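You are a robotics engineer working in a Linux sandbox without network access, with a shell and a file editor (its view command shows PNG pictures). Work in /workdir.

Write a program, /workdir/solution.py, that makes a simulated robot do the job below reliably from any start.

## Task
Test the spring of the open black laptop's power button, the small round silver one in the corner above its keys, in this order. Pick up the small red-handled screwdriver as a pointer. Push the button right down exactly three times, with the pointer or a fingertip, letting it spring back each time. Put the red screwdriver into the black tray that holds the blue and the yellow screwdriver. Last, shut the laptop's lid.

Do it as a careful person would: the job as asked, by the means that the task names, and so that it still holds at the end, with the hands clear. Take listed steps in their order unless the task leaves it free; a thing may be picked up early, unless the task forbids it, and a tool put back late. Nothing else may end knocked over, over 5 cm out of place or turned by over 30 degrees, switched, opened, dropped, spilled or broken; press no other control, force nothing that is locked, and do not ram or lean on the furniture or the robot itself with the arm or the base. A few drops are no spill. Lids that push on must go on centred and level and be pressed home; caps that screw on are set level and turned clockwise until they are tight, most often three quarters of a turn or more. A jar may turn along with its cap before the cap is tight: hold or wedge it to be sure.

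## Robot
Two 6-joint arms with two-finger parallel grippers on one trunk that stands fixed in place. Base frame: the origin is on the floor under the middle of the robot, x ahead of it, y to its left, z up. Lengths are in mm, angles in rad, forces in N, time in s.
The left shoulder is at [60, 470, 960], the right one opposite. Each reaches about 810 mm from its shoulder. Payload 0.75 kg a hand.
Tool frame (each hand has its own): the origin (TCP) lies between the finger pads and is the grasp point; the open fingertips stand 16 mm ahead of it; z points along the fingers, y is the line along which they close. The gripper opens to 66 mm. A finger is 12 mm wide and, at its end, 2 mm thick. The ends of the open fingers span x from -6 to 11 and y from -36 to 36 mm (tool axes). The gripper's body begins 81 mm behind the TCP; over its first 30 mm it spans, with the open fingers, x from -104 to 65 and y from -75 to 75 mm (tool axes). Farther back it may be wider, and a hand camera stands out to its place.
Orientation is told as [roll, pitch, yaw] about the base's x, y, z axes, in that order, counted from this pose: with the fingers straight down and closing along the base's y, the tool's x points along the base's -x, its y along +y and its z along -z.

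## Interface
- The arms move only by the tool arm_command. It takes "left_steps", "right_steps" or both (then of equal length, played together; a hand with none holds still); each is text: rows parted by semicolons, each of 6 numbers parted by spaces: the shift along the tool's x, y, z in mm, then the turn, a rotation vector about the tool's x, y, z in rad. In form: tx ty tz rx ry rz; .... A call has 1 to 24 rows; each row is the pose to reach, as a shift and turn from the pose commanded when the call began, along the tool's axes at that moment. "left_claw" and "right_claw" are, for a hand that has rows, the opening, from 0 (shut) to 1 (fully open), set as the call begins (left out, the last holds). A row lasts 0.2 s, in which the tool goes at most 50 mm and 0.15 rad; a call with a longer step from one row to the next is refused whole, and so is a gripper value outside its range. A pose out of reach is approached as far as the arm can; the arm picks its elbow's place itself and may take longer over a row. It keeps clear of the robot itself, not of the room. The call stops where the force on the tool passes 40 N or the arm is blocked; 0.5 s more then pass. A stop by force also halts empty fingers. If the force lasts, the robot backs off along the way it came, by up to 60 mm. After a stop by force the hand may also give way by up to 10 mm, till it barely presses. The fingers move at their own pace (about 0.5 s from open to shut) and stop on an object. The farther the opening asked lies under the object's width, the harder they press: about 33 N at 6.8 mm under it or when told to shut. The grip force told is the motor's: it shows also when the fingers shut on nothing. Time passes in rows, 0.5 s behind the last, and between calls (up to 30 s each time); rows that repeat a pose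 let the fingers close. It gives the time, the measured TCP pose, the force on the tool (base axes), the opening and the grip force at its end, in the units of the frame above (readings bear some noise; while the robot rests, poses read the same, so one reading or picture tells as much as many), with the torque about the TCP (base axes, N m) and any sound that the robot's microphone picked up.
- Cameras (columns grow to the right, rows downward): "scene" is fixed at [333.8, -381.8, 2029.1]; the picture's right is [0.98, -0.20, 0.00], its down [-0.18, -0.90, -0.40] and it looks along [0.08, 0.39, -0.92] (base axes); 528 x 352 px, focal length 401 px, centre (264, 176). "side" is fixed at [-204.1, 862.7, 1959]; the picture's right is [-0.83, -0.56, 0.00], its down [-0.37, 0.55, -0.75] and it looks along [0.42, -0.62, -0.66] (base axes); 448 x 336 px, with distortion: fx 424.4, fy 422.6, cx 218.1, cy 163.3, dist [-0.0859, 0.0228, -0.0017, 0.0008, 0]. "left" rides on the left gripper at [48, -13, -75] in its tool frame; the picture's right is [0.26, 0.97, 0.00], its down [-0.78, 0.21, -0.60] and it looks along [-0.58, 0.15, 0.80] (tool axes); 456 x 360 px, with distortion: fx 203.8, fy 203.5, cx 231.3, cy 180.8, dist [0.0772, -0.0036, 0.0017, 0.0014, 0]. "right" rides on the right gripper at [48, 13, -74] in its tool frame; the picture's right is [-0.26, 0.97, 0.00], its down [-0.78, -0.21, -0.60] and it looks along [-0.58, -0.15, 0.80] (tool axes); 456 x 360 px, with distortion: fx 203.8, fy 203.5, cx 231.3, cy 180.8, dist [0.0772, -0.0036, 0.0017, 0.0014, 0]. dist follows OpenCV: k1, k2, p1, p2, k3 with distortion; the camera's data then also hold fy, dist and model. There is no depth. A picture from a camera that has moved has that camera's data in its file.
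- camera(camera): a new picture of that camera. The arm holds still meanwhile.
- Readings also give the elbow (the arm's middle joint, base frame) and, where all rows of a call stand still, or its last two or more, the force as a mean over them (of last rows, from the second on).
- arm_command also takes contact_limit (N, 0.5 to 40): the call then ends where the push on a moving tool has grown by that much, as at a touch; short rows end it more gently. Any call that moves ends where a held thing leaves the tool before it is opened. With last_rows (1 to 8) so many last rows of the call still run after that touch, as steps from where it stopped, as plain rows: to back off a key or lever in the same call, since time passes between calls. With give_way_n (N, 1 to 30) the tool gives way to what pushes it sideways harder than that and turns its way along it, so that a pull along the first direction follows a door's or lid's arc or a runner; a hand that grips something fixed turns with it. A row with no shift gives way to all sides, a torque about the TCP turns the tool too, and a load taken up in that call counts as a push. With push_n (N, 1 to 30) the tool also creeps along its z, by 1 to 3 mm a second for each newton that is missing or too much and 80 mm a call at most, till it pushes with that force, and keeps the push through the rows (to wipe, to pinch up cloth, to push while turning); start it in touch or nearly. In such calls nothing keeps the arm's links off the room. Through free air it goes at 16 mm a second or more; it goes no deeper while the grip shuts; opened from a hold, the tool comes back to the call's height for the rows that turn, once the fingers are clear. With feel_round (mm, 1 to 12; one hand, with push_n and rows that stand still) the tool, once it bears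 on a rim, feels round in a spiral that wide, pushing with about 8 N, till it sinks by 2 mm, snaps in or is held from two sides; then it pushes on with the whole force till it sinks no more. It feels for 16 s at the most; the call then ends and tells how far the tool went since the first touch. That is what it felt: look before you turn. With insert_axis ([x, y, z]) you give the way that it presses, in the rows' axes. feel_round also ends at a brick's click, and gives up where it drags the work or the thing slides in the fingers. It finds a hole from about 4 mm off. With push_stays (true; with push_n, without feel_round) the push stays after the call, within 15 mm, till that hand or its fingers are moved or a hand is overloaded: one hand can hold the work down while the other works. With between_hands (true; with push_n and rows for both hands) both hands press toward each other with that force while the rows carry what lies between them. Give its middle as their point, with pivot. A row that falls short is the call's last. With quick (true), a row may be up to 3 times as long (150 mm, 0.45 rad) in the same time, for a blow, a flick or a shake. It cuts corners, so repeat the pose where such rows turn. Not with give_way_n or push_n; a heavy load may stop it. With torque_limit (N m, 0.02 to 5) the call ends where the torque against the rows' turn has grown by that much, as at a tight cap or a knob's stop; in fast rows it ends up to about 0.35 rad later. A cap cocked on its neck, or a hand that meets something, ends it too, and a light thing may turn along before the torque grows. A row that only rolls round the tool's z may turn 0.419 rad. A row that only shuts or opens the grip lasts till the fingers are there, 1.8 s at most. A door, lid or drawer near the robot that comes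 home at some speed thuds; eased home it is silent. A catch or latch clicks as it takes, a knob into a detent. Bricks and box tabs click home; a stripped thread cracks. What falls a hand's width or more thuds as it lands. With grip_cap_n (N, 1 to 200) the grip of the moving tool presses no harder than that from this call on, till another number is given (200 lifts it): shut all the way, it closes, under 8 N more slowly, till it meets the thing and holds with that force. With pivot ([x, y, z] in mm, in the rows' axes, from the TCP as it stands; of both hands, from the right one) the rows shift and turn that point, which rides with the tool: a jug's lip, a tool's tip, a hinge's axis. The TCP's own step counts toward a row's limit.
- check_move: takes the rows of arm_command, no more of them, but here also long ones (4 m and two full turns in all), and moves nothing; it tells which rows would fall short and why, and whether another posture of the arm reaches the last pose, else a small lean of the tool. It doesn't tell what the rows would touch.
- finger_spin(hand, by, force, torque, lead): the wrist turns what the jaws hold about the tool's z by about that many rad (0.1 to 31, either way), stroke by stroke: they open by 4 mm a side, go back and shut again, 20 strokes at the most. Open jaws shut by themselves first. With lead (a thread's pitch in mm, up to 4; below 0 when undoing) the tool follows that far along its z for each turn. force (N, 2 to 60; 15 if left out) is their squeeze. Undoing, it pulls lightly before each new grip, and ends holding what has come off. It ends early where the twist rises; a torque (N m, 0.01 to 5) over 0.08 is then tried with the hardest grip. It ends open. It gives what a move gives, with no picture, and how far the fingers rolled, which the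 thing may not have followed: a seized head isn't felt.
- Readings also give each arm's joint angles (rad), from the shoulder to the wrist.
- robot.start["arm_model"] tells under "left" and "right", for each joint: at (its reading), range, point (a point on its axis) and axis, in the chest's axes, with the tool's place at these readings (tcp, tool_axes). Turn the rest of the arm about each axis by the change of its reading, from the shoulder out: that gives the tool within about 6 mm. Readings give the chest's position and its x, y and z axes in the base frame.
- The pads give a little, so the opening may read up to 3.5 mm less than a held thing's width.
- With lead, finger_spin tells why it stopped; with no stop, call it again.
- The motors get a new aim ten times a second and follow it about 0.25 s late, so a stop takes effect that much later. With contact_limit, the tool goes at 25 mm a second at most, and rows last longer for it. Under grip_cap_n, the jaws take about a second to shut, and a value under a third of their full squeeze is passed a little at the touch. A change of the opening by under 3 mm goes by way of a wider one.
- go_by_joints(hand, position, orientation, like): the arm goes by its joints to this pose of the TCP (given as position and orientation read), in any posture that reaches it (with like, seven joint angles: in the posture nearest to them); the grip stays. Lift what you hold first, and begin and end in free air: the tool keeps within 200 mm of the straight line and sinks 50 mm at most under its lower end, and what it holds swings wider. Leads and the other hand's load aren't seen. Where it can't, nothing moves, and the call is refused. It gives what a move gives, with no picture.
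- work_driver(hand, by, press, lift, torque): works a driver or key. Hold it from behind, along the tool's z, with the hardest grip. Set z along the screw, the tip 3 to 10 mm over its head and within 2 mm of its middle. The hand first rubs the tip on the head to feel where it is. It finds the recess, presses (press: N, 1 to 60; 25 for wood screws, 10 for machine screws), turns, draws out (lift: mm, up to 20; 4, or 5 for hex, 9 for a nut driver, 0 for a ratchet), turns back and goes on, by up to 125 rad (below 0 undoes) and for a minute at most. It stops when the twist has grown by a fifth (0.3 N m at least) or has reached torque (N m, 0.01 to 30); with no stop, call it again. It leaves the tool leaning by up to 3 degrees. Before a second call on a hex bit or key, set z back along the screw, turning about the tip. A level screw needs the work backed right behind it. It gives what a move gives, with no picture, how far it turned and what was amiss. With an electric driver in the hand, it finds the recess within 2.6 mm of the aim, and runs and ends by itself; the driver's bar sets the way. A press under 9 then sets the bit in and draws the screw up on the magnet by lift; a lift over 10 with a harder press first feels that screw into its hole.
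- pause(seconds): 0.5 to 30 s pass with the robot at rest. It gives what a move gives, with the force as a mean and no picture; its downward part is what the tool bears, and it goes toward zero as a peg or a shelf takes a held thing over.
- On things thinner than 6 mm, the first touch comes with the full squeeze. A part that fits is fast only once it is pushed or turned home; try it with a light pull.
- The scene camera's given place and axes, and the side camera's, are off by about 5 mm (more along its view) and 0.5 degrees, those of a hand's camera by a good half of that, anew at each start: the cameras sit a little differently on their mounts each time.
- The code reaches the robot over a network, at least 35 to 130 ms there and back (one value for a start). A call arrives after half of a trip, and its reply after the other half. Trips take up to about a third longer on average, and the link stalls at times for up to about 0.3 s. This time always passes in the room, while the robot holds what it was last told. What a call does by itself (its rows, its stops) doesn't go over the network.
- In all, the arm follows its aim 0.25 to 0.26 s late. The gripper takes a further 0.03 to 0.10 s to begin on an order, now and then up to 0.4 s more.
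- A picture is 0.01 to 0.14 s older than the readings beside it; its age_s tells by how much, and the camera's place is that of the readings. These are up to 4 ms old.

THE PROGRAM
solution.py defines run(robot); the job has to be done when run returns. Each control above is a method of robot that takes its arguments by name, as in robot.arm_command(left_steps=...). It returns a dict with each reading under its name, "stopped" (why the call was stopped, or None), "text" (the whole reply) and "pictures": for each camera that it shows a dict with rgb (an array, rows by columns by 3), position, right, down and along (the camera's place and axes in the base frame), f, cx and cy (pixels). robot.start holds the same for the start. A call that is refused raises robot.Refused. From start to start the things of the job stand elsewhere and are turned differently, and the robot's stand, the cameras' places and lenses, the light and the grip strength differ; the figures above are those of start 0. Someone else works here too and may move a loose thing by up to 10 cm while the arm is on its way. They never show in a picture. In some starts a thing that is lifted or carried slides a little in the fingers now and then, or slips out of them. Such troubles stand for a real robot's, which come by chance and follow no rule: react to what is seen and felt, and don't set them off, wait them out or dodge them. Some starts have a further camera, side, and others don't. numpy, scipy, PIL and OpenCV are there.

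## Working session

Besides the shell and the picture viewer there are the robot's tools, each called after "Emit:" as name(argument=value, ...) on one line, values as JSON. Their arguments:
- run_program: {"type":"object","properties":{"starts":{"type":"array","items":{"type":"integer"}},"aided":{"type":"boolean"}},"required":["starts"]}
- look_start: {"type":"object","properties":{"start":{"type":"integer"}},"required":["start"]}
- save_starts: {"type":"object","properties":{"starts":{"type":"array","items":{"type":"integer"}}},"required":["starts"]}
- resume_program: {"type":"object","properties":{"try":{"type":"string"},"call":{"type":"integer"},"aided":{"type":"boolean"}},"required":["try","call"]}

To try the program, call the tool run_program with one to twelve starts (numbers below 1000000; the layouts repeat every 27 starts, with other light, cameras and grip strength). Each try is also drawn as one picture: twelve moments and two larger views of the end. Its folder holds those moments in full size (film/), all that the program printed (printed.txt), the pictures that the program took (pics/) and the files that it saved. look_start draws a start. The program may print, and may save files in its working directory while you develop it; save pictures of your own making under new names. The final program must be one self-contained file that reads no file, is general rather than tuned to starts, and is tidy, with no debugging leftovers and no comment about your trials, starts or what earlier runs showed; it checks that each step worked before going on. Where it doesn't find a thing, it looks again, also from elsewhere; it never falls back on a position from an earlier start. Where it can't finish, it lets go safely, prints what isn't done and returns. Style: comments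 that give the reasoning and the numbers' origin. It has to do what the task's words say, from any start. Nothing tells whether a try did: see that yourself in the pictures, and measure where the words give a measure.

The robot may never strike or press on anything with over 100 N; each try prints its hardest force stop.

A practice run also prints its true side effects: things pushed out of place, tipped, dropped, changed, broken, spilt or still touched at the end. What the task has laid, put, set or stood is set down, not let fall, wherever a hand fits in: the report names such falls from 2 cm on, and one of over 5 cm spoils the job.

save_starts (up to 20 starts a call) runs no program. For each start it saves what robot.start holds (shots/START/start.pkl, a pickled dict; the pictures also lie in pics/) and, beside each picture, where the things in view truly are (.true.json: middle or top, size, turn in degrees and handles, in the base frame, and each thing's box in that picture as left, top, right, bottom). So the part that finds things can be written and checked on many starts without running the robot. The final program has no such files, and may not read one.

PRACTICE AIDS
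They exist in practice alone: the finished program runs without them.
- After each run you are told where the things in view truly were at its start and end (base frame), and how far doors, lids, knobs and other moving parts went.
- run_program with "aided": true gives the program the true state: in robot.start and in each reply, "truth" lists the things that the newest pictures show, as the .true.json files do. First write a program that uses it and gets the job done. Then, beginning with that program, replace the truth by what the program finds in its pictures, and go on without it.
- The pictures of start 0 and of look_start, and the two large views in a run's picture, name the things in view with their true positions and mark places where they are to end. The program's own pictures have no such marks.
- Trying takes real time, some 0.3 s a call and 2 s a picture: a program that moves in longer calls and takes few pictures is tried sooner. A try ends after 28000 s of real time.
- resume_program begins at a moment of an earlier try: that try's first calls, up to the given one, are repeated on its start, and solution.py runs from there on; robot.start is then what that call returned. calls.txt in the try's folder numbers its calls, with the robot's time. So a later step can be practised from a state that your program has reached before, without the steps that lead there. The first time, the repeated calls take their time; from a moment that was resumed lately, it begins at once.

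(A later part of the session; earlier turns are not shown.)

```bash
cd /workdir && ls && wc -l src/*.py && cat runs/031_start101/notes.txt | head -150
```

```text
__pycache__
build.sh
dev
ed.py
geo.py
ident.py
lv.py
mkresume.py
mont.py
pics
runs
shots
sm.sh
solution.py
src
start0
summ.py
t1.py
t10.py
t11.py
t12.py
t13.py
t14.py
t15.py
t16.py
t17.py
t18.py
t19.py
t2.py
t20.py
t21.py
t22.py
t23.py
t24.py
t25.py
t26.py
t27.py
t28.py
t29.py
t3.py
t30.py
t31.py
t32.py
t33.py
t34.py
t35.py
t36.py
t37.py
t38.py
t39.py
t4.py
t40.py
t5.py
t6.py
t7.py
t8.py
t9.py
tr.py
truth.py
v
vl.py
  105 src/a_head.py
  249 src/b_arm.py
   87 src/c_room.py
  182 src/d2_models.py
  218 src/d_view.py
  718 src/e_job.py
   32 src/x_dev.py
   46 src/y_aided.py
 1637 total
[1] mount 0.80 [ 1.5  0.7 -1.6]
[3] sight the laptop 0.60 1.98 fixed [528.9 -18.6 905. ] 3.80
[5] sight the tray 0.68 1.42 fixed [ 523.2 -210.7  880. ] 15.44
[7] sight the red screwdriver 0.67 1.28 fixed [ 617.  -368.4  886.3] 156.75
[7] look_at [ 523.2 -210.7  880. ] 330 75 0
[7] travel right 2 -82.61 [ 414.2 -250.8 1095.6]
[9] inspect 0.68 [ 539.8 -207.2  872.8]
[9] lanes [np.float64(12.0), np.float64(-39.0)]
[11] sight the red screwdriver 0.29 0.55 fixed [ 621.7 -370.6  886.3] 169.60
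[11] look_at [ 575.6 -350.6  886.3] 330 75 0
[11] travel right 2 -127.82 [ 459.8 -358.7 1101.9]
[13] sight the red screwdriver 0.72 1.58 hand [ 609.5 -377.2  886.3] 156.03
[13]    grip True (35.00 0 0 0 30.00 26.00)
[13] travel right 2 -59.35 [ 577.5 -363.   996. ]
[16] homing 100 t=61 at [ 577.1 -362.5  996.6] err [-0.4  0.5  0.6] ang 0.4 qerr [-2  2 -5  5  3 -1] bias [ 0  1 -2 -2 -2  0] F [-24.2, -4.4, -6.7] gap 65.9
[17]    locate the red screwdriver 0.75 [ 616. -376.  887.] [ -1.1  -0.1 155.4]
[17]    locate the tray 0.55 [ 523.  -210.5  878.4] [-0.2 -1.  14. ]
[17]    grip True (35.00 0 0 0 30.00 26.16)
[17]    off 5.02
[18] homing 30 t=64 at [ 583.9 -361.2  926.5] err [-0.3  0.2  0.3] ang 0.2 qerr [ 0  1 -1  2  0 -3] bias [ 0  1 -2 -3 -3  1] F [1.2, -0.1, 5.3] gap 30.0
[19]    locate the red screwdriver 0.70 [ 615.9 -376.2  888.1] [ -1.3   0.6 155.3]
[19]    grip True (35.00 0 0 0 30.00 27.02)
[19]    off 0.52
[20] homing 12 t=66 at [ 584.5 -362.4  907.7] err [ 0.4 -0.8 -1.3] ang 0.2 qerr [ 0  5 -3 -3  1 -3] bias [ 0 -1 -1 -3 -3  1] F [-12.2, -3.3, 0.3] gap 30.0
[21]    locate the red screwdriver 0.67 [ 615.7 -376.   887.7] [ -1.3   0.4 155.4]
[21]    grip True (35.00 0 0 0 30.00 26.66)
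[21]    off 1.22
[23]    stroke 898.40 -0.22 0 [5.6, 0.4, 4.3]
[24]    stroke 896.20 2.46 0 [-19.6, -3.9, -0.1]
[25]    stroke 896.10 6.06 0 [-16.1, -2.8, 4.9]
[25] down t=72 at [ 582.2 -359.8  896.1] err [-1.7  1.6 -0.6] ang 0.5 qerr [ 2  4 -3  3  7  4] bias [ 0 -1  0 -3 -4  1] F [-16.1, -2.8, 4.9] gap 30.0
[27] shut t=75 at [ 582.1 -359.7  896.3] err [-1.8  1.7 -0.4] ang 0.5 qerr [ 2  4 -5  3  9  4] bias [ 0 -1  0 -3 -4  1] F [4.8, 0.3, 1.1] gap 12.0
[30]    held 0.69 [37.1  0.4  7.4] [0.4 1.5] [69. 69.]
[32] sight the laptop 0.60 2.18 fixed [528.9 -18.7 905. ] 3.91
[32] pointer (64 25 -40 10.43)
[32] travel right 3 6.52 [ 463.5 -126.1 1009.5]
[34] homing 140 t=92 at [ 461.9 -128.6 1009.3] err [-1.6 -2.5 -0.2] ang 0.5 qerr [  1  -9  12   5 -11  -8] bias [-1  3 -5 -5  0  4] F [14.4, 6.1, -3.5] gap 12.0
[35]    held 0.66 [37.6  0.6  7.9] [0.  0.6] [66. 67. 67.]
[35]    locate the laptop 0.57 [527.8 -22.8 904.5] [0.2 1.1 3. ]
[35]    cap [ -56.7 -118.6   71.8]
[35]    off 2.03
[35] pointer (61 25 -35 10.70)
[36] homing 90 t=97 at [477.6 -87.5 988.9] err [-1.6 -1.4 -2. ] ang 0.7 qerr [  1  -3   6 -15  -8   6] bias [-2  4 -7  1  4  2] F [-12.7, -8.6, 0.7] gap 12.0
[37]    held 0.67 [37.5  0.8  7.8] [-0.   0.6] [67. 68. 68.]
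[37]    locate the laptop 0.65 [527.3 -23.1 904.1] [0.1 0.8 3. ]
[37]    cap [-40.9 -73.6  48.8]
[37]    off 1.83
[38] homing 50 t=102 at [495.  -54.9 971.7] err [ 1.  -1.2 -1.5] ang 0.4 qerr [ -1   2  -3 -13  -4  10] bias [-1  3 -6  6  5 -2] F [-12.9, -8.4, 1.6] gap 12.0
[39]    held 0.65 [37.6  1.   7.7] [-0.   0.7] [65. 66. 66.]
[39]    locate the laptop 0.61 [526.6 -23.4 904.5] [0.  0.8 3. ]
[39]    cap [-21.1 -41.7  31.2]
[39]    off 2.02
[40] homing 20 t=107 at [505.3 -29.6 958.1] err [ 0.  -0.2 -2.8] ang 0.4 qerr [ 1  4  0 -8 -6  6] bias [-2  1 -6 10  7 -5] F [-11.7, -10.6, 1.3] gap 12.0
[41]    held 0.65 [37.8  0.9  7.7] [-0.   0.7] [65. 65. 65.]
[41]    locate the laptop 0.58 [526.6 -23.6 904.7] [0.  0.6 3. ]
[41]    cap [ -9.1 -17.   17.5]
[41]    off 1.32
[42] homing 0 t=112 at [512.9 -13.2 951.8] err [-0.1 -0.3 -0.7] ang 0.0 qerr [ 0  2  1  2 -2 -4] bias [-2  1 -6  9  8 -3] F [-11.7, -10.8, 2.5] gap 12.0
[43]    held 0.60 [37.6  1.2  7.5] [-0.1  0.9] [60. 60. 60.]
[43]    locate the laptop 0.55 [525.8 -24.5 904.6] [0.1 0.8 2.7]
[43]    cap [-0.2 -0.1 11.4]
[43]    off 0.70
[44]    !! None ['heard: click']
[44]    stroke [514.4 -11.7 941.2] 2.11 1
[44] pressed 1 [1.2 1.  0.8]
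[46] lifted 1 [ 0.6  1.4 12.2]
[46] homing 0 t=119 at [513.6 -11.6 952.5] err [1.  2.1 0.2] ang 0.0 qerr [  2   7 -13 -11  -2  15] bias [-2  1 -6  9  8 -3] F [6.6, 5.5, -8.3] gap 12.0
[47]    held 0.61 [38.   1.2  7.4] [-0.1  1. ] [61. 62. 62.]
[47]    locate the laptop 0.56 [525.9 -24.3 904.5] [0.1 0.7 2.7]
[47]    cap [ 0.7  0.8 12. ]
[47]    off 1.96
[48]    !! None ['heard: click']
[48]    stroke [514.  -11.6 940.8] 2.68 2
[48] pressed 2 [1.1 0.5 0.3]
[49] lifted 2 [ 0.8  0.8 10.2]
[49] homing 0 t=127 at [513.7 -11.7 950.7] err [ 1.2  1.5 -1.8] ang 0.0 qerr [ 0 10 -9  0  0  1] bias [-2  1 -6  9  8 -3] F [10.9, 8.8, -8.0] gap 12.0
[50]    held 0.59 [38.   1.1  7.4] [-0.1  0.9] [59. 59. 59.]
[50]    locate the laptop 0.53 [526.2 -24.2 904.6] [0.1 0.8 2.8]
[50]    cap [ 0.4  0.7 10.2]
[50]    off 1.77
[51]    !! None ['heard: click']
[51]    stroke [514.5 -11.8 940.9] 2.46 3
[51] pressed 3 [1.  0.2 0.4]
[53] lifted 3 [-0.8 -0.4 10.5]
[55]    laying (0 0 0 10.69)
[55] travel right 3 -11.74 [ 488.6 -235.5  996.7]
[58] homing 100 t=149 at [ 487.3 -236.7  997.3] err [-1.3 -1.2  0.6] ang 0.7 qerr [-3  2 -2  6  9  7] bias [ 0  0 -8  5  5  0] F [-17.5, -10.1, -6.7] gap 12.0
[59]    held 0.65 [39.   0.7  6.5] [-0.1  2.3] [65. 66. 66.]
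[59]    locate the tray 0.61 [ 521.1 -212.5  880.6] [-0.  -0.3 14.4]
[59]    laying (0 0 0 10.95)
[59]    off 1.24
[59]    laying (0 0 0 10.95)
[60] homing 55 t=152 at [ 486.3 -237.2  954.1] err [-1.5  0.   0.1] ang 0.4 qerr [ 1  3 -3  3  8 -4] bias [ 0 -1 -6  3  2  2] F [19.5, 9.6, 0.8] gap 12.0
[61]    held 0.73 [38.7  0.6  6.4] [-0.2  2.4] [73. 74. 74.]
[61]    locate the tray 0.57 [ 521.  -212.7  880.8] [-0.2 -0.3 14.2]
[61]    laying (0 0 0 11.09)
[61]    off 0.98
[61]    laying (0 0 0 11.09)
[62] homing 20 t=156 at [ 486.5 -236.1  920. ] err [-0.7  1.1  0.9] ang 0.2 qerr [ 3  1 -5 -1  7  5] bias [ 0 -1 -4  3 -1  0] F [-0.1, 0.7, 4.3] gap 12.0
[63]    held 0.71 [39.   0.5  6.7] [-0.1  2. ] [71. 71. 71.]
[63]    locate the tray 0.52 [ 520.4 -212.4  880.5] [-0.  -0.1 14.6]
[63]    laying (0 0 0 11.21)
[63]    off 1.47
[63]    laying (0 0 0 11.21)
[65]    stroke 900.70 0.36 3 [-13.8, -6.3, 0.4]
[66]    stroke 900.10 3.74 3 [-12.0, -6.4, 2.9]
[67]    stroke 900.00 7.64 3 [-10.8, -7.5, 5.6]
[67] down t=163 at [ 486.  -237.5  900. ] err [-1.2 -0.5  1.2] ang 0.6 qerr [-2  2 -7  6 14 -5] bias [ 0 -2 -2  3 -3  1] F [-10.8, -7.5, 5.6] gap 12.0
[68]    held 0.67 [38.6  0.6  7.1] [-0.2  1.5] [67. 68. 68.]
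[68]    locate the tray 0.45 [ 520.6 -212.8  880.3] [-0.4 -0.2 14.4]
[68] inside [-78.  -15.1  11.6] [ 76.  -14.5  11.6]
[72] look_at [ 520.5 -212.7  880.3] 330 75 0
[72] travel right 2 2.49 [ 411.5 -252.8 1096. ]
[74] inspect 0.67 [ 540.4 -207.4  872.7]
[74] stowed 0.71
[74] inside [-97.5 -15.2  11.3] [ 56.5 -15.1  13.7]
[76] sight the red screwdriver 0.67 1.49 fixed [ 449.7 -244.   886.3] 16.30
[76]    grip True (35.00 0 0 0 30.00 6.18)
[76] travel right 2 -24.17 [ 483.3 -234.2  996. ]
[77] homing 100 t=182 at [ 481.9 -233.4  996.4] err [-1.4  0.8  0.4] ang 0.3 qerr [ 0 -1  2  5 -1  1] bias [-2  5 -7  2 -2  1] F [-12.2, -6.0, -3.0] gap 65.9
[78]    locate the red screwdriver 0.75 [ 450.4 -246.8  887.9] [-0.3 -1.1 14.6]
[78]    locate the tray 0.63 [ 521.  -212.4  881. ] [ 0.5 -0.2 14.5]
[78]    grip True (35.00 0 0 0 30.00 6.80)
[78]    off 6.31
[79] homing 30 t=186 at [ 485.8 -239.7  927.4] err [ 1.6 -1.7 -1. ] ang 0.4 qerr [-4  2  2  0 -7  0] bias [ 0  4 -8  2  1  1] F [2.3, 2.2, 6.0] gap 30.0
[80]    locate the red screwdriver 0.71 [ 449.3 -246.7  890.2] [ 0.3 -0.4 14.5]
[80]    grip True (35.00 0 0 0 30.00 7.75)
[80]    off 3.44
[81] homing 12 t=188 at [ 484.6 -238.4  912.3] err [ 1.4 -0.5  0.1] ang 0.4 qerr [ -3   9 -12   0   8   3] bias [ 1  1 -3  2 -3  1] F [2.3, 0.5, 5.1] gap 30.0
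[82]    locate the red screwdriver 0.68 [ 448.9 -246.6  891. ] [ 0.  -0.1 14.5]
[82]    grip True (35.00 0 0 0 30.00 8.21)
[82]    off 1.96
[84]    stroke 902.30 -0.66 3 [-10.6, -4.9, 1.5]
[85]    stroke 900.30 1.35 3 [0.9, 0.7, 4.0]
[86]    stroke 899.90 4.10 3 [-4.0, -2.2, 7.7]
[87]    stroke 899.90 8.09 3 [-9.5, -5.5, 8.0]
[87] down t=197 at [ 481.2 -237.3  899.9] err [-1.6  0.6 -0.9] ang 0.7 qerr [ 4  7 -5 -3 10 -3] bias [ 1  1 -3  2 -3  1] F [-9.5, -5.5, 8.0] gap 29.8
[89] shut t=200 at [ 481.1 -236.8  900.2] err [-1.7  1.1 -0.6] ang 0.7 qerr [ 6  7 -7 -3 10 -1] bias [ 1  1 -3  2 -3  1] F [-2.4, -2.9, 0.8] gap 12.0
[91]    held 0.72 [33.4  0.8  9.4] [-0.9 -0.9] [72. 72.]
[91]    laying (0 0 0 11.59)
[92] homing 100 t=205 at [ 481.2 -236.9 1000.3] err [-1.6  1.3  0.1] ang 0.5 qerr [ 4 -4  7 -1 -6 -4] bias [-1  3 -6  2  0  2] F [-8.4, -4.3, -7.7] gap 12.0
[93]    held 0.66 [33.2  0.7  9.3] [-0.8 -0.9] [66. 66. 67.]
[93]    locate the tray 0.59 [ 521.4 -213.   880.7] [-0.8 -0.3 14.5]
[93]    laying (0 0 0 11.63)
[93]    off 2.49
[93]    laying (0 0 0 11.63)
[94] homing 55 t=208 at [ 482.  -236.2  953.6] err [-0.8  2.2 -1.2] ang 0.3 qerr [ 3  2  1  5 -5  2] bias [-2  2 -6  2  2  1] F [2.4, 0.6, 5.9] gap 12.0
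[95]    held 0.74 [33.4  0.7  9.2] [-0.8 -0.7] [74. 74. 74.]
[95]    locate the tray 0.57 [ 520.7 -213.   880.6] [-0.  -0.1 14.3]
[95]    laying (0 0 0 11.57)
```

```bash
cd /workdir && cat src/e_job.py
```

```text
# ----------------------------------------------------------------------------
# The job
# ----------------------------------------------------------------------------
# The grip lies on the black part of the handle: near enough to the cap for a stiff
# pointer, far enough for the hand to clear the deck.
GRIP_STATION = 35.0
# Openings for the 12.6 mm handle: a roomy one, one for tight places, and one that lets it go
# between the other screwdrivers.
WIDE_GAP, NARROW_GAP, RELEASE_GAP = 30.0, 21.0, 18.0
# The hand camera's place in the tool frame, and the middle of its free view: over the open
# fingers, or past the shut ones and the screwdriver.
CAMERA = np.array([48.0, 13.0, -74.0])
OPEN_SIGHT, HOLDING_SIGHT = unit([-0.33, -0.1, 1.0]), unit([-0.3, 0.28, 1.0])
# How far the screwdriver may have shifted in the fingers (mm and degrees, as in refine):
# it mostly just slides and swings a little.
SHIFTS_IN_HAND = ((2, 0.3, 0.3, 0.01, 3, 0.3), (5, 2, 3, 0.01, 4, 2), (15, 2, 3, 0.01, 20, 2))
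PRESSES = 3
# How far the left fingers reach past the lid's edge: at 10 mm they may slip off it, and at
# 70 mm their rail meets it.
OVERLAP = 40.0

# fit: whether the grip will do for the job, or only for fetching the screwdriver.
Grip = namedtuple("Grip", "tool gap fit choice")
# belief: above 1, the thing is taken to be there.
Sighting = namedtuple("Sighting", "frame belief")


class Job:
    def __init__(self, robot):
        self.link = Link(robot)
        self.right, self.left = Arm(self.link, "right"), Arm(self.link, "left")
        self.fixed_cameras = [name for name in ("scene", "side") if name in robot.start["pictures"]]
        # The things' frames as last seen; the screwdriver's is where it last lay.
        self.laptop = self.tray = self.driver = None
        self.lid_angle, self.overlap = LID_OPEN, OVERLAP
        # How far the hand camera sits from its given place, along the tool's axes.
        self.mount_error = np.zeros(3)
        # The screwdriver's frame in the tool frame, and its place across the tray.
        self.held = self.lane = None
        self.presses, self.stowed, self.shut = 0, False, False

    # -- getting about --------------------------------------------------------
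    def clearance(self, tool, gap, held=None):
        """The least distance from the hand, and what it holds, to the things round it."""
        points = apply(tool, hand_outline(gap))
        if held is not None:
            points = np.vstack([points, apply(tool @ held, driver_outline())])
        lowest, headroom = points[:, 2].min(), LAMP_Z - points[:, 2].max()
        if self.laptop is None:
            # Till the laptop is found, its lid may stand anywhere.
            return min(headroom, lowest - DECK_Z - LID_LENGTH)
        return min(headroom, lowest - BENCH_Z + 20, laptop_distance(points, self.laptop, self.lid_angle),
                   np.inf if self.tray is None else tray_distance(points, self.tray))

    def travel(self, arm, goal, gap=None):
        """Go to a tool pose by the shortest of a few routes that keeps 30 mm off things."""
        held = self.held if arm.holding else None
        width = max(arm.gap, gap or 0)

        def stopovers(tool):
            poses = [shifted(tool, up * UP + back * arm.inward(tool))
                     for up, back in ((40, 0), (90, 0), (40, 100), (110, 100), (180, 160))]
            return [[]] + [[arm.solve(p)] for p in poses if arm.reaches(p)]

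        def lacking(route):
            tools = [arm.forward(a + share * (b - a)) for a, b in zip(route, route[1:])
                     for share in np.linspace(0, 1, 4 + int(5 * np.abs(b - a).max()))]
            places = np.array([tool[:3, 3] for tool in tools])
            clear = np.array([self.clearance(tool, width, held) for tool in tools])
            way = np.r_[0, np.cumsum(np.linalg.norm(np.diff(places, axis=0), axis=1))]
            # Near either end no more can be asked than the end itself has.
            wanted = np.minimum(30, np.minimum(clear[0] + way / 5, clear[-1] + (way[-1] - way) / 5))
            # Should the screwdriver slip, it is to land on the bench, not in front of it.
            astray = 0 if held is None else places[[0, -1], 0].min() - places[:, 0].min()
            return (wanted - clear).max() + astray / 20 + way[-1] / 100 + len(route) / 2

        for _ in range(3):
            route = min(([arm.joints] + first + last + [arm.solve(goal)]
                         for first in stopovers(arm.tool) for last in stopovers(goal)), key=lacking)
            note("travel", arm.side, len(route), lacking(route), goal[:3, 3])  #dev
            if arm.follow([q for a, b in zip(route, route[1:]) for q in arm.sweep(a, b)], gap):
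                return
        raise Setback(f"the {arm.side} arm is held up on its way")

    def draw_back(self, arm, distance=60):
        """Take the hand off what it is working on, back along its fingers."""
        arm.lift(8)
        goals = [arm.within_reach(backed(arm.tool, way)) for way in range(distance, 0, -20)]
        arm.move(next((goal for goal in goals if arm.leeway(goal, arm.joints).min() > 0), arm.tool))

    def park(self, arm):
        self.travel(arm, pose(arm.shoulder + (250, 0, 150), FINGERS_DOWN))

    # -- seeing ---------------------------------------------------------------
    def picture(self, camera):
        picture = self.link.call("camera", camera=camera)["pictures"][camera]
        if camera in self.fixed_cameras:
            return View(picture)
        return View(picture, on_hand=True, correction=self.right.tool[:3, :3] @ self.mount_error)

    def check_mount(self):
        """Measure the hand camera's place by the open fingers. False if they don't show clearly."""
        tool = self.right.tool
        seen, score = refine(self.picture("right"), fingers_model, tool, (5, 4, 6, 0.01, 0.01, 0.01), (8, 4, 2, 1))
        note("mount", score, apply(inverse(seen), tool[:3, 3]))  #dev
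        if score > 0.45:
            self.mount_error += apply(inverse(seen), tool[:3, 3])
        return score > 0.45

    def overviews(self):
        """New pictures from the fixed cameras, without the arms."""
        views = [self.picture(camera) for camera in self.fixed_cameras]
        for view, arm in itertools.product(views, (self.left, self.right)):
            view.hide_arm(arm)
        return views

    def look(self):
        """A new picture from the right hand, without the fingers and what they hold."""
        arm, view = self.right, self.picture("right")
        if arm.holding:
            self.see_held(view)
            view.hide_driver(arm.tool @ self.held)
        view.hide_fingers(arm.tool, arm.gap)
        return view

    def see_held(self, view, shifts=SHIFTS_IN_HAND):
        """Measure how the screwdriver lies in the fingers.

        Its distance from the camera shows only faintly, above all in shadow, so a large
        shift is believed only if it fits clearly better than a small one.
        """
        tool, pivot = self.right.tool, apply(inverse(self.held), (0, 0, 5))
        fits = [refine(view, held_model, tool @ self.held, shift, pivot=pivot) for shift in shifts]
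        frame, score = fits[np.argmax([fit[1] - 0.04 * rank for rank, fit in enumerate(fits)])]
        keep("held", held=self.held, tool=tool, gap=self.right.gap, found=frame, score=score)  #dev
        note("   held", score, apply(inverse(tool), frame[:3, 3]), 57.3 * (inverse(tool) @ frame)[1:3, 0], np.round([100 * f[1] for f in fits]))  #dev
        if score < 0.33:
            raise Setback("the red screwdriver does not lie in the fingers as it should")
        self.held = inverse(tool) @ frame

    def look_at(self, point, distances=(330, 390, 460, 560)):
        """A picture of a point from the right hand, from the first distance that has room."""
        arm = self.right
        gap, held, way = (None, self.held, HOLDING_SIGHT) if arm.holding else (FULL_GAP, None, OPEN_SIGHT)
        bearing = np.arctan2(point[1] - arm.shoulder[1], point[0] - arm.shoulder[0])
        for distance, dip, veer in itertools.product(distances, (75, 60, 45), (0, -25, 25)):
            axes = pointer_axes(bearing + np.radians(veer), np.radians(dip), 0)
            tool = pose(point - axes @ (CAMERA + distance * way), axes)
            if arm.reaches(tool) and self.clearance(tool, gap or arm.gap, held) > 45:
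                note("look_at", point, distance, dip, veer)  #dev
                self.travel(arm, tool, gap)
                break
        return self.look()

    def sight(self, thing, views, earlier=None):
        """A thing's likeliest place in these pictures: near an earlier sighting, or anywhere."""
        guess, reach = (pose(WORK_MIDDLE - thing.middle), 550) if earlier is None else (earlier.frame, 150)
        frame, score = max((search(view, thing, guess, reach) for view in views), key=lambda fit: fit[1])
        frame, belief = flat(*frame[:2, 3], thing.height, heading(frame)), score / thing.enough
        # Two fits that agree bear each other out, though either falls a little short alone.
        apart = np.linalg.norm((apply(frame, thing.middle) - apply(guess, thing.middle))[:2])
        if earlier is not None and apart < 60 and abs(np.sin(heading(frame) - heading(guess))) < 0.2:
            belief += max(0, min(earlier.belief, 1) - 0.8)
        note("sight", thing.name, score, belief, "hand" if views[0].on_hand else "fixed", frame[:3, 3], 57.3 * heading(frame))  #dev
        keep("find", thing=thing.name, found=frame, score=score)  #dev
        return Sighting(frame, belief)

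    def find(self, thing, last_seen=None):
        """Where a thing is. Failing the fixed cameras, the right hand looks round for it."""
        def closer(hint):
            return self.sight(thing, [self.look_at(apply(hint.frame, thing.middle))], hint)

        def outlooks():
            for point in LOOKOUTS:
                # The fixed cameras are asked each time, for the arm may have been in their way.
                yield self.overviews()
                yield [self.look_at(np.array(point), distances=(460, 380, 560))]

        def sightings():
            if last_seen is not None:
                yield self.sight(thing, self.overviews(), Sighting(last_seen, 1))
                yield closer(Sighting(last_seen, 1))
            for views in outlooks():
                likeliest = self.sight(thing, views)
                yield likeliest
                if likeliest.belief > 0.7:
                    yield closer(likeliest)

        for sighting in sightings():
            if sighting.belief > 1:
                return sighting.frame
        raise Trouble(f"{thing.name} is nowhere to be seen")

    def locate(self, view, thing, guess, spread):
        """A thing's frame as the right hand sees it close by, or None if it isn't there.

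        The hand is turned by some degrees against its reading, so the frame seems turned
        about the hand by as much. Its pose relative to the fingers is right all the same.
        """
        pivot = apply(inverse(guess), self.right.tool[:3, 3])
        frame, score = refine(view, thing.detail, guess, (spread, spread, 5, 3, 3, 3), (4, 2, 1), pivot, thing.pardon)
        # Someone may have moved it since the last look; along an edge, that hardly spoils the fit.
        moved = refine(view, thing.detail, guess, (35, 35, 5, 3, 3, 6), (12, 6, 3, 1), pivot, thing.pardon)
        moved = rivalled(view, thing.detail, moved, thing.repeats, thing.pardon)
        if moved[1] > score + 0.02:
            note("   wide fit", score, moved[1])  #dev
            frame, score = moved
        keep("locate", thing=thing.name, guess=guess, found=frame, score=score, spread=spread, tool=self.right.tool, gap=self.right.gap, held=self.held if self.right.holding else None)  #dev
        note("   locate", thing.name, score, frame[:3, 3], 57.3 * Rotation.from_matrix(frame[:3, :3]).as_rotvec())  #dev
        return frame if score > thing.plain else None

    def home_in(self, stages, plan, see):
        """Approach by stages, looking anew at each: the hand's errors shrink with the distance.

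        stages: (distance, tolerance) in mm. plan(distance) gives a stage's tool pose and
        opening. see(view, distance) updates what the plan rests on, and is False if the
        thing is gone. Returns whether the hand has arrived.
        """
        arm = self.right

        def off(goal):
            # Measured at both ends of the handle; the height matters least.
            ends = [(35, 0, 0), (-40, 0, 0)]
            return np.linalg.norm((apply(goal, ends) - apply(arm.tool, ends)) * (1, 1, 0.4), axis=1).max()

        for distance, tolerance in stages:
            goal, gap = plan(distance)
            for _ in range(6):
                goal = arm.within_reach(goal)
                if off(goal) > 80 or np.abs(arm.solve(goal) - arm.joints).max() > 0.5:
                    self.travel(arm, goal, gap)
                elif off(goal) > tolerance or goal[2, 3] < arm.tool[2, 3] - 10 or gap and abs(gap - arm.gap) > 2:
                    arm.move(goal, step=10, gap=gap)
                note("homing", distance, state(arm, goal))  #dev
                if not see(self.look(), distance):
                    return False
                goal, gap = plan(distance)
                note("   off", off(arm.within_reach(goal)))  #dev
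                if off(arm.within_reach(goal)) <= tolerance:
                    break
                # Close to things, the hand makes no wide move.
                if distance < 80 and off(goal) > 35:
                    return False
            else:
                return False
        return True

    # -- picking up and laying down -------------------------------------------
    def plan_grip(self, present=None):
        """The best grip on the screwdriver where it lies.

        A grip for the job stands nearly upright on the handle. Where that is out of reach
        or has no room, any slanted grip serves to fetch the screwdriver to a better place.
        The screwdriver seems to shift a little with each posture; so that the hand does not
        waver at the edge of its reach, the `present` grip is favoured.
        """
        arm, plans = self.right, []
        upright = itertools.product([GRIP_STATION], (0, 5, -5, 10), (0, 6, -6, 12, -12), (0, 12, -12))
        slanted = itertools.product((20, 45, 75), range(-36, 37, 9), range(-27, 28, 9),
                                    (0, 20, -20, 35, -35, 180, 160, -160, 145, -145))
        for fit, choices in ((True, upright if present is None or present.fit else ()), (False, slanted)):
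            for choice in choices:
                station, pitch, roll, skew = choice
                tool = self.driver @ grip_frame(station, *np.radians([pitch, roll, skew]))
                if not (arm.reaches(tool) and arm.reaches(backed(tool, 30))):
                    continue
                askew = min(abs(skew), 180 - abs(skew))
                for gap in (WIDE_GAP, NARROW_GAP) if askew < 15 else [WIDE_GAP]:
< truncated lines 271-411 >
...--------------------------------------------------------
    def plan_pointer(self, laptop, distance, loyalty=0.0):
        """Tool axes, in the laptop's frame, for pressing with the screwdriver's cap.

        The button lies 16 mm from the lid, so the hand comes in aslant from the front right,
        from `distance` away. `loyalty` is the weight given to staying near the present posture.
        """
        arm, plans = self.right, []
        for azimuth, dip, roll in itertools.product(range(40, 86, 3), range(25, 41, 3), range(-50, 1, 5)):
            axes = pointer_axes(*np.radians([azimuth, dip, roll]))
            tool = pointing(laptop[:3, :3] @ axes, self.held, apply(laptop, BUTTON_TOP * UP))
            vantage = standing_off(shifted(tool, 10 * UP), distance)
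            joints = arm.solve(vantage)
            tools = vantage, shifted(tool, 15 * UP), shifted(tool, -15 * UP)
            if not all(arm.reaches(t, joints) for t in tools):
                continue
            room = self.pointer_room(tool, laptop)
            lean = np.degrees(np.arccos((tool @ self.held)[2, 0]))
            leeway = np.min([arm.leeway(t, joints)[3:] for t in tools], axis=0)
            # Room counts most. An upright pointer leaves the keys in sight, steep fingers
            # show the camera more of the deck, and the wrist needs leeway for corrections.
            cost = (2.5 * max(0, 10 - room) + 0.7 * max(0, 13 - room) + 0.25 * lean - 0.15 * dip
                    + np.maximum(0, (0.4, 0.15, 0.3) - leeway) @ (15, 20, 15)
                    + loyalty * np.abs(joints - arm.joints).max())
            plans.append((cost, axes))
            plans[-1] += ((azimuth, dip, roll, room),)  #dev
        if not plans:
            raise Trouble("the button is out of reach")
        note("pointer", min(plans, key=lambda plan: plan[0])[2])  #dev
        return min(plans, key=lambda plan: plan[0])[1]

    def pointer_room(self, tool, laptop):
        """The clearance of all but the screwdriver's cap."""
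        hand = apply(tool, hand_outline(self.right.gap))
        shaft = apply(tool @ self.held, driver_outline(25))
        return min(laptop_distance(hand, laptop), tray_distance(hand, self.tray),
                   laptop_distance(shaft, laptop) - 5)

    def press(self, height):
        """One stroke on the button from `height` mm above it. Whether it clicked.

        The button gives way at about 1 N, and from 3 N on the screwdriver begins to swing in
        the fingers. A stroke that ends near 1 N leaves the button hovering, and it may click
        twice. So the stroke runs on without a halt to 3.5 N, of which friction takes up to 1.5.
        """
        arm, before = self.right, self.link.clicks
        arm.stroke(arm.held_up() - height - 3.5 / arm.stiffness, step=8)
        note("   stroke", arm.tool[:3, 3], arm.held_up() * arm.stiffness, self.link.clicks)  #dev
        for _ in range(2):
            # No click and little push: the button lies lower than it seemed to.
            if self.link.clicks == before and arm.held_up() * arm.stiffness < 2.2:
                arm.stroke(arm.held_up() - 4 / arm.stiffness, step=8)
                note("   stroke", arm.tool[:3, 3], arm.held_up() * arm.stiffness, self.link.clicks)  #dev
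        return self.link.clicks > before

    def work_button(self, first_look):
        """Bring the cap over the button and press till the count is full, or it is lost from sight."""
        arm, seen = self.right, self.laptop
        axes = self.plan_pointer(seen, first_look)
        # The cap aims a little short of the button's middle, away from the lid.
        aim = np.array([-0.5, -0.7])

        def plan(distance):
            # Right over the button the hand only shifts, it no longer turns.
            attitude = seen[:3, :3] @ axes if distance else arm.tool[:3, :3]
            # From 10 mm up, the button shows midway between the cap and the picture's edge.
            target = apply(seen, (*aim, BUTTON_TOP + 10))
            return standing_off(pointing(attitude, self.held, target), distance), None

        def see(view, distance):
            nonlocal seen
            laptop = self.locate(view, LAPTOP, seen, 3 + 0.08 * distance)
            if laptop is not None:
                seen, self.laptop = laptop, levelled(laptop)
                note("   cap", cap(arm.tool))  #dev
            return laptop is not None

        def cap(tool):
            return apply(inverse(seen), cap_lowest(tool @ self.held))

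        def landing():
            """Where the cap bears on the deck: the camera is surer of its bearing than its distance."""
            eye, point = apply(inverse(seen) @ arm.tool, CAMERA + self.mount_error), cap(arm.tool)
            return eye + (point - eye) * (eye[2] - BUTTON_TOP / 2) / (eye[2] - point[2])

        if not self.home_in([(first_look, 30)], plan, see):
            return
        axes = self.plan_pointer(seen, 90, loyalty=3.0)
        stages = [(90, 15), (50, 9), (20, 5), (0, 2.5)]
        for _ in range(PRESSES + 2):
            if self.presses >= PRESSES or not self.home_in(stages, plan, see):
                return
            stages, above = stages[-1:], arm.tool
            height = cap(above)[2] - BUTTON_TOP
            if self.pointer_room(shifted(above, -height * UP), seen) < 2:
                raise Setback("the pointer has no room beside the lid")
            before = self.link.clicks
            try:
                if not self.press(height) and see(self.look(), 0):
                    aim = np.clip(cap(above) - landing(), -7, 7)[:2]
                    note("missed", landing(), aim)  #dev
                note("pressed", self.link.clicks, cap(arm.tool))  #dev
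                # Left slowly, the button chatters and is pressed again.
                arm.lift(12, step=60)
                note("lifted", self.link.clicks, cap(arm.tool))  #dev
            finally:
                self.presses += self.link.clicks - before

    def test_button(self):
        for first_look in (140, 170, 120, 150):
            self.laptop = self.find(LAPTOP, self.laptop)
            self.work_button(first_look)
            self.draw_back(self.right, 100)
            if self.presses >= PRESSES:
                return
        raise Trouble("the button does not click")

    # -- the tray -------------------------------------------------------------
    def inspect_tray(self):
        """A picture of the whole tray from the empty right hand, and the tray's frame in it."""
        for _ in range(3):
            view = self.look_at(apply(self.tray, TRAY.middle))
            tray, score = search(view, TRAY, self.tray)
            note("inspect", score, tray[:3, 3])  #dev
            keep("inspect", found=tray, score=score)  #dev
            # Where the tray is known to stand, a poorer fit will do.
            if score > 0.8 * TRAY.enough:
                self.tray = flat(*tray[:2, 3], BENCH_Z, heading(tray))
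                return view, tray
            self.tray = self.find(TRAY, self.tray)
        raise Trouble("the hand's camera does not show the tray")

    def see_tray(self, view, distance):
        tray = self.locate(view, TRAY, self.tray, 4 + 0.08 * distance)
        if tray is not None:
            self.tray = levelled(tray, (0, 0, TRAY_HEIGHT / 2))
        return tray is not None

    def inside(self, driver, tray):
        """Whether a screwdriver lies between a tray's walls, with neither end up on the rim."""
        ends = apply(inverse(tray) @ driver, driver_outline()[[0, -1]])
        note("inside", ends[0], ends[1])  #dev
        return bool(np.all(np.abs(ends[:, :2]) < TRAY_HALF + 3) and np.all(ends[:, 2] < TRAY_HEIGHT - 4))

    def stow(self):
        """Lay the screwdriver into the tray's free lane. Whether it is then seen to lie there."""
        arm = self.right

        def plan(height):
            place = self.tray @ pose((0, self.lane, TRAY_FLOOR + DRIVER_RADIUS))
            return shifted(self.plan_laying(place), height * UP), None

        for _ in range(4):
            # At 55 mm the screwdriver is still above the rim; it has 12 mm to spare at each end.
            if self.home_in(((100, 20), (55, 5), (20, 4)), plan, self.see_tray):
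                self.lower(plan(0)[0])
                self.see_tray(self.look(), 0)
                if self.inside(arm.tool @ self.held, self.tray):
                    break
            self.draw_back(arm)
            self.tray = self.find(TRAY, self.tray)
        else:
            raise Trouble("the red screwdriver does not go into the tray")
        self.driver = levelled(arm.tool @ self.held, DRIVER.middle)
        in_tray = inverse(self.tray) @ self.driver
        self.let_go(RELEASE_GAP)
        view, tray = self.inspect_tray()
        driver, score = refine(view, DRIVER.detail, tray @ in_tray, (8, 12, 2, 0.01, 1, 5), pivot=DRIVER.middle)
        note("stowed", score)  #dev
        keep("stowed", found=driver, score=score, tray=tray)  #dev
        return score > DRIVER.plain and self.inside(driver, tray)

    # -- the lid --------------------------------------------------------------
    def hook(self, angle):
        """The left hand's pose for pushing the lid at this angle (degrees) by its left edge.

        The laptop is light and may overhang the bench. So the fingers pull near the lid's
        top, where it takes the least force, and end between the hinge and the laptop's
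        middle, where pressing cannot tip it.
        """
        radius = np.interp(angle, (10, 55), (80, 185))
        dip = np.radians(np.interp(angle, (10, 80), (50, 25)))
        lid = lid_frame(self.laptop, np.radians(angle))
        tip = apply(lid, (-radius, DECK_Y[1] - self.overlap, LID_BACK + 4))
        return backed(pose(tip, self.laptop[:3, :3] @ pointer_axes(-np.pi / 2, dip, 0)), FINGERTIP)

    def see_keys(self):
        """Whether the fixed cameras show the laptop's keys. If so, its frame is renewed."""
        laptop, belief = self.sight(LAPTOP, self.overviews(), Sighting(self.laptop, 1))
        if belief <= 1:
            return False
        # These cameras tell its heading better than the hand did, but its place only to 25 mm.
        if np.linalg.norm((laptop - self.laptop)[:2, 3]) < 28:
            laptop[:2, 3] = self.laptop[:2, 3]
        self.laptop, self.lid_angle = laptop, LID_OPEN
        return True

    def shut_lid(self):
        """Push the lid down from behind. Whether it then feels and looks shut."""
        arm = self.left
        for _ in range(3):
            behind = self.hook(104)
            self.travel(arm, shifted(behind, 90 * self.laptop[:3, 1]), gap=0)
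            # Someone may have moved the laptop meanwhile.
            if not self.see_keys() or np.linalg.norm((self.hook(104) - behind)[:3, 3]) < 25:
                break
        arm.move(self.hook(104))
        note("behind", state(arm, self.hook(104)))  #dev
        # In free air the hand ends within 3 mm sideways.
        if np.linalg.norm((arm.tool - self.hook(104))[:2, 3]) > 7:
            self.overlap = OVERLAP - 20
            raise Setback("the left hand meets the lid too soon")
        # The last degrees go slowly, to ease the lid home.
        angles = np.r_[np.arange(103, 16, -1.0), np.arange(16, -9, -0.35)]
        arm.follow([arm.solve(self.hook(angle)) for angle in angles], touching=True)
        bears = arm.touch_down(25, firm=13, step=3)
        note("closed", bears, state(arm, self.hook(0)))  #dev
        down = bears and abs(arm.tool[2, 3] - self.hook(0)[2, 3]) < 14
        self.draw_back(arm, 120)
        self.lid_angle = 0 if down else LID_OPEN
        self.park(arm)
        if self.see_keys():
            # The fingers have passed the lid by.
            self.overlap = min(self.overlap + 20, OVERLAP + 20)
            return False
        self.shut = down
        return down

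    # -- all of it ------------------------------------------------------------
    def persist(self, arm, step, tries, complaint):
        """Repeat a step till it succeeds, drawing its hand back after any setback."""
        for _ in range(tries):
            try:
                if step():
                    return
            except Setback as setback:
                note("SETBACK", setback, arm.holding, arm.tool[:3, 3])  #dev
                complaint = str(setback)
                self.draw_back(arm)
        raise Trouble(complaint)

    def survey(self):
        measured = self.check_mount()
        self.laptop = self.find(LAPTOP, self.laptop)
        self.tray = self.find(TRAY, self.tray)
        self.driver = self.find(DRIVER, self.driver)
        self.lane = free_lane(*self.inspect_tray())
        if not measured:
            self.check_mount()
        return True

    def use_driver(self):
        """From a fresh grip on the screwdriver, do whatever is left to do with it."""
        if self.right.holding:
            self.put_back()
        self.pick_up()
        if self.presses < PRESSES:
            self.test_button()
        self.stowed = self.stow()
        return self.stowed

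    def make_way(self):
        """Find the laptop once more, and take the right hand out of its lid's way."""
        self.park(self.right)
        if not self.see_keys():
            self.laptop = self.find(LAPTOP, self.laptop)
            self.park(self.right)
        return True

    def run(self):
        self.persist(self.right, self.survey, 3, "the bench cannot be surveyed")
        self.persist(self.right, self.use_driver, 8, "the red screwdriver does not stay in the tray")
        self.persist(self.right, self.make_way, 3, "the right hand cannot make way")
        self.persist(self.left, self.shut_lid, 3, "the lid does not shut")

    def withdraw(self, refused):
        """Lay down what is held and take both hands away, as far as that can be done."""
        mishaps = contextlib.suppress(Trouble, refused)
        for arm in (self.right, self.left):
            with mishaps:
                self.draw_back(arm)
            with mishaps:
                if arm.holding:
                    self.put_back()
            with mishaps:
                self.park(arm)

    def report(self):
        undone = [what for what, done in (
            (f"{PRESSES} presses of the button ({self.presses} were heard)", self.presses == PRESSES),
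            ("the red screwdriver into the tray", self.stowed),
            ("shutting the lid", self.shut)) if not done]
        print("Not done: " + "; ".join(undone) if undone else "All done.")


def run(robot):
    robot = Spy(robot)  #dev
    job = Job(robot)
    robot.job = job  #dev
    try:
        job.run()
    except (Trouble, robot.Refused) as trouble:
        print("Stopped:", trouble)
        job.withdraw(robot.Refused)
    except Exception:  #dev
        traceback.print_exc(file=__import__("sys").stdout)  #dev
    job.report()
    pickle.dump(LOG, open("log.pkl", "wb"))  #dev
```

```bash
cd /workdir && sed -n 268,415p src/e_job.py
```

```text
                    continue
                askew = min(abs(skew), 180 - abs(skew))
                for gap in (WIDE_GAP, NARROW_GAP) if askew < 15 else [WIDE_GAP]:
                    # Raised a little, for what the screwdriver lies on is no obstacle.
                    clear = self.clearance(shifted(tool, 6 * UP), gap)
                    cost = (abs(pitch) / (1 if fit else 3) + abs(roll) + askew / 2 + 2 * (WIDE_GAP - gap)
                            + 5 * max(0, 6 - clear) + max(0, arm.stretch(tool) - REACH + 10)
                            + 10 * angle_between(tool, arm.tool)
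                            - 10 * (present is not None and choice == present.choice))
                    if clear > 1 or not fit:
                        plans.append((cost, Grip(tool, gap, fit, choice)))
                        plans[-1] += ((station, pitch, roll, skew, gap, clear),)  #dev
            if plans:
                note("   grip", fit, min(plans, key=lambda plan: plan[0])[2])  #dev
                return min(plans, key=lambda plan: plan[0])[1]
        raise Trouble("the red screwdriver is out of reach")

    def grasp(self):
        """Home in on the screwdriver and shut the fingers on it. Whether the grip is for the job."""
        arm, grip, settled = self.right, self.plan_grip(), False

        def plan(distance):
            # From afar the open fingers leave the camera a freer view.
            return backed(grip.tool, distance), FULL_GAP if distance > 60 else grip.gap

        def see(view, distance):
            nonlocal grip, settled
            driver = self.locate(view, DRIVER, self.driver, 4 + 0.1 * distance)
            if driver is None:
                driver, score = search(view, DRIVER, self.driver)
                note("   search", score, driver[:3, 3])  #dev
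                if score < DRIVER.enough:
                    return False
            self.driver = levelled(driver, DRIVER.middle)
            if distance > 60 and tray_distance(apply(driver, driver_outline()), self.tray) < 60:
                self.see_tray(view, distance)
            grip, settled = self.plan_grip(grip if settled else None), True
            return True

        if not self.home_in(((100, 20), (30, 8), (12, 3)), plan, see):
            self.draw_back(arm)
            return False
        arm.move(backed(grip.tool, 5), step=5)
        # The fingers shut while they bear lightly on the bench, so that they take the handle
        # below its middle.
        arm.touch_down(25)
        note("down", state(arm, grip.tool))  #dev
        arm.ease()
        arm.set_gap(0)
        note("shut", state(arm, grip.tool))  #dev
        if not 9 < arm.gap < 15:
            self.let_go(grip.gap)
            return False
        # The shutting fingers have squared the screwdriver up between their pads.
        x, _, z = apply(inverse(arm.tool), self.driver[:3, 3])
        along = unit(self.driver[:3, 0] @ arm.tool[:3, :3] * (1, 0, 1))
        self.held = pose((x, 0, z), np.column_stack([along, Y_AXIS, np.cross(along, Y_AXIS)]))
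        arm.holding = True
        return grip.fit

    def let_go(self, gap):
        """Open the fingers where they are and draw them straight up."""
        arm = self.right
        arm.holding = False
        arm.ease()
        arm.set_gap(gap)
        arm.lift(12)
        arm.move(arm.within_reach(shifted(arm.tool, 55 * UP)))

    def fetch(self):
        """Carry the screwdriver just above the bench to where an upright grip has reach and room."""
        arm = self.right
        arm.lift(6)
        start, choices = arm.tool, []
        for way, veer in itertools.product(range(30, 260, 15), np.radians(range(-180, 180, 15))):
            shift = way * turn(z=veer) @ arm.inward(start)
            if not arm.reaches(shifted(start, shift)):
                continue
            on_the_way = min(self.clearance(shifted(start, share * shift), arm.gap, self.held)
                             for share in np.arange(25, way, 15) / way)
            ends = apply(shifted(self.driver, shift), driver_outline())
            room = min(tray_distance(ends, self.tray), laptop_distance(ends, self.laptop))
            short = arm.stretch(shifted(self.driver, shift) @ grip_frame(GRIP_STATION)) - REACH
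            # A short way that doesn't lead toward the bench's edge is the safest.
            choices.append((2 * max(0, short + 30) + 3 * max(0, 50 - room) + 10 * max(0, 10 - on_the_way)
                            + way / 5 + max(0, -shift[0]) / 10, shift))
        if not choices:
            raise Trouble("the red screwdriver cannot be fetched to a better place")
        shift = min(choices, key=lambda choice: choice[0])[1]
        note("fetch", shift, min(choices, key=lambda choice: choice[0])[0])  #dev
        arm.move(shifted(start, shift), step=10)
        arm.touch_down(30)
        self.driver = shifted(self.driver, shift)
        self.let_go(WIDE_GAP)

    def pick_up(self):
        arm = self.right
        for _ in range(8):
            self.driver = self.find(DRIVER, self.driver)
            if laptop_distance(apply(self.driver, [DRIVER.middle]), self.laptop) < 0:
                self.driver = shifted(self.driver, (DECK_Z - BENCH_Z) * UP)
            if self.grasp():
                arm.lift(15)
                self.see_held(self.picture("right"), SHIFTS_IN_HAND[1:])
                return
            if arm.holding:
                self.fetch()
        raise Trouble("the red screwdriver could not be picked up")

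    def plan_laying(self, place):
        """The tool pose that lays the screwdriver down along a place's x, its middle on the origin.

        It may point either way, and lies as level and is held as upright as the reach allows.
        """
        arm, half, plans = self.right, DRIVER_LENGTH / 2, []
        for yaw, pitch, roll in itertools.product((0, 180), range(-20, 21, 4), range(-20, 21, 10)):
            a, b, c = np.radians([yaw, pitch, roll])
            lain = pose((0, 0, half * abs(np.sin(b))), turn(z=a) @ turn(y=b) @ turn(x=c))
            tool = place @ lain @ pose((-half, 0, 0)) @ inverse(self.held)
            if arm.reaches(tool) and arm.reaches(shifted(tool, 55 * UP)):
                clear = self.clearance(shifted(tool, 6 * UP), NARROW_GAP)
                cost = 3 * abs(pitch) + abs(roll) + 3 * max(0, 12 - clear) + 10 * angle_between(tool, arm.tool)
                plans.append((cost, tool))
                plans[-1] += ((yaw, pitch, roll, clear),)  #dev
        if not plans:
            raise Trouble("the place for the red screwdriver is out of reach")
        note("   laying", min(plans, key=lambda plan: plan[0])[2])  #dev
        return min(plans, key=lambda plan: plan[0])[1]

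    def lower(self, tool):
        """From just above this tool pose, lower the screwdriver till it bears."""
        arm = self.right
        arm.move(shifted(tool, 7 * UP), step=5)
        arm.touch_down(30)
        note("down", state(arm, tool))  #dev

    def put_back(self):
        """Lay the screwdriver down where it was picked up."""
        tool = self.plan_laying(self.driver @ pose((DRIVER_LENGTH / 2, 0, 0)))
        self.travel(self.right, shifted(tool, 55 * UP))
        self.lower(tool)
        self.let_go(NARROW_GAP)

    # -- the button -----------------------------------------------------------
    def plan_pointer(self, laptop, distance, loyalty=0.0):
        """Tool axes, in the laptop's frame, for pressing with the screwdriver's cap.

        The button lies 16 mm from the lid, so the hand comes in aslant from the front right,
```

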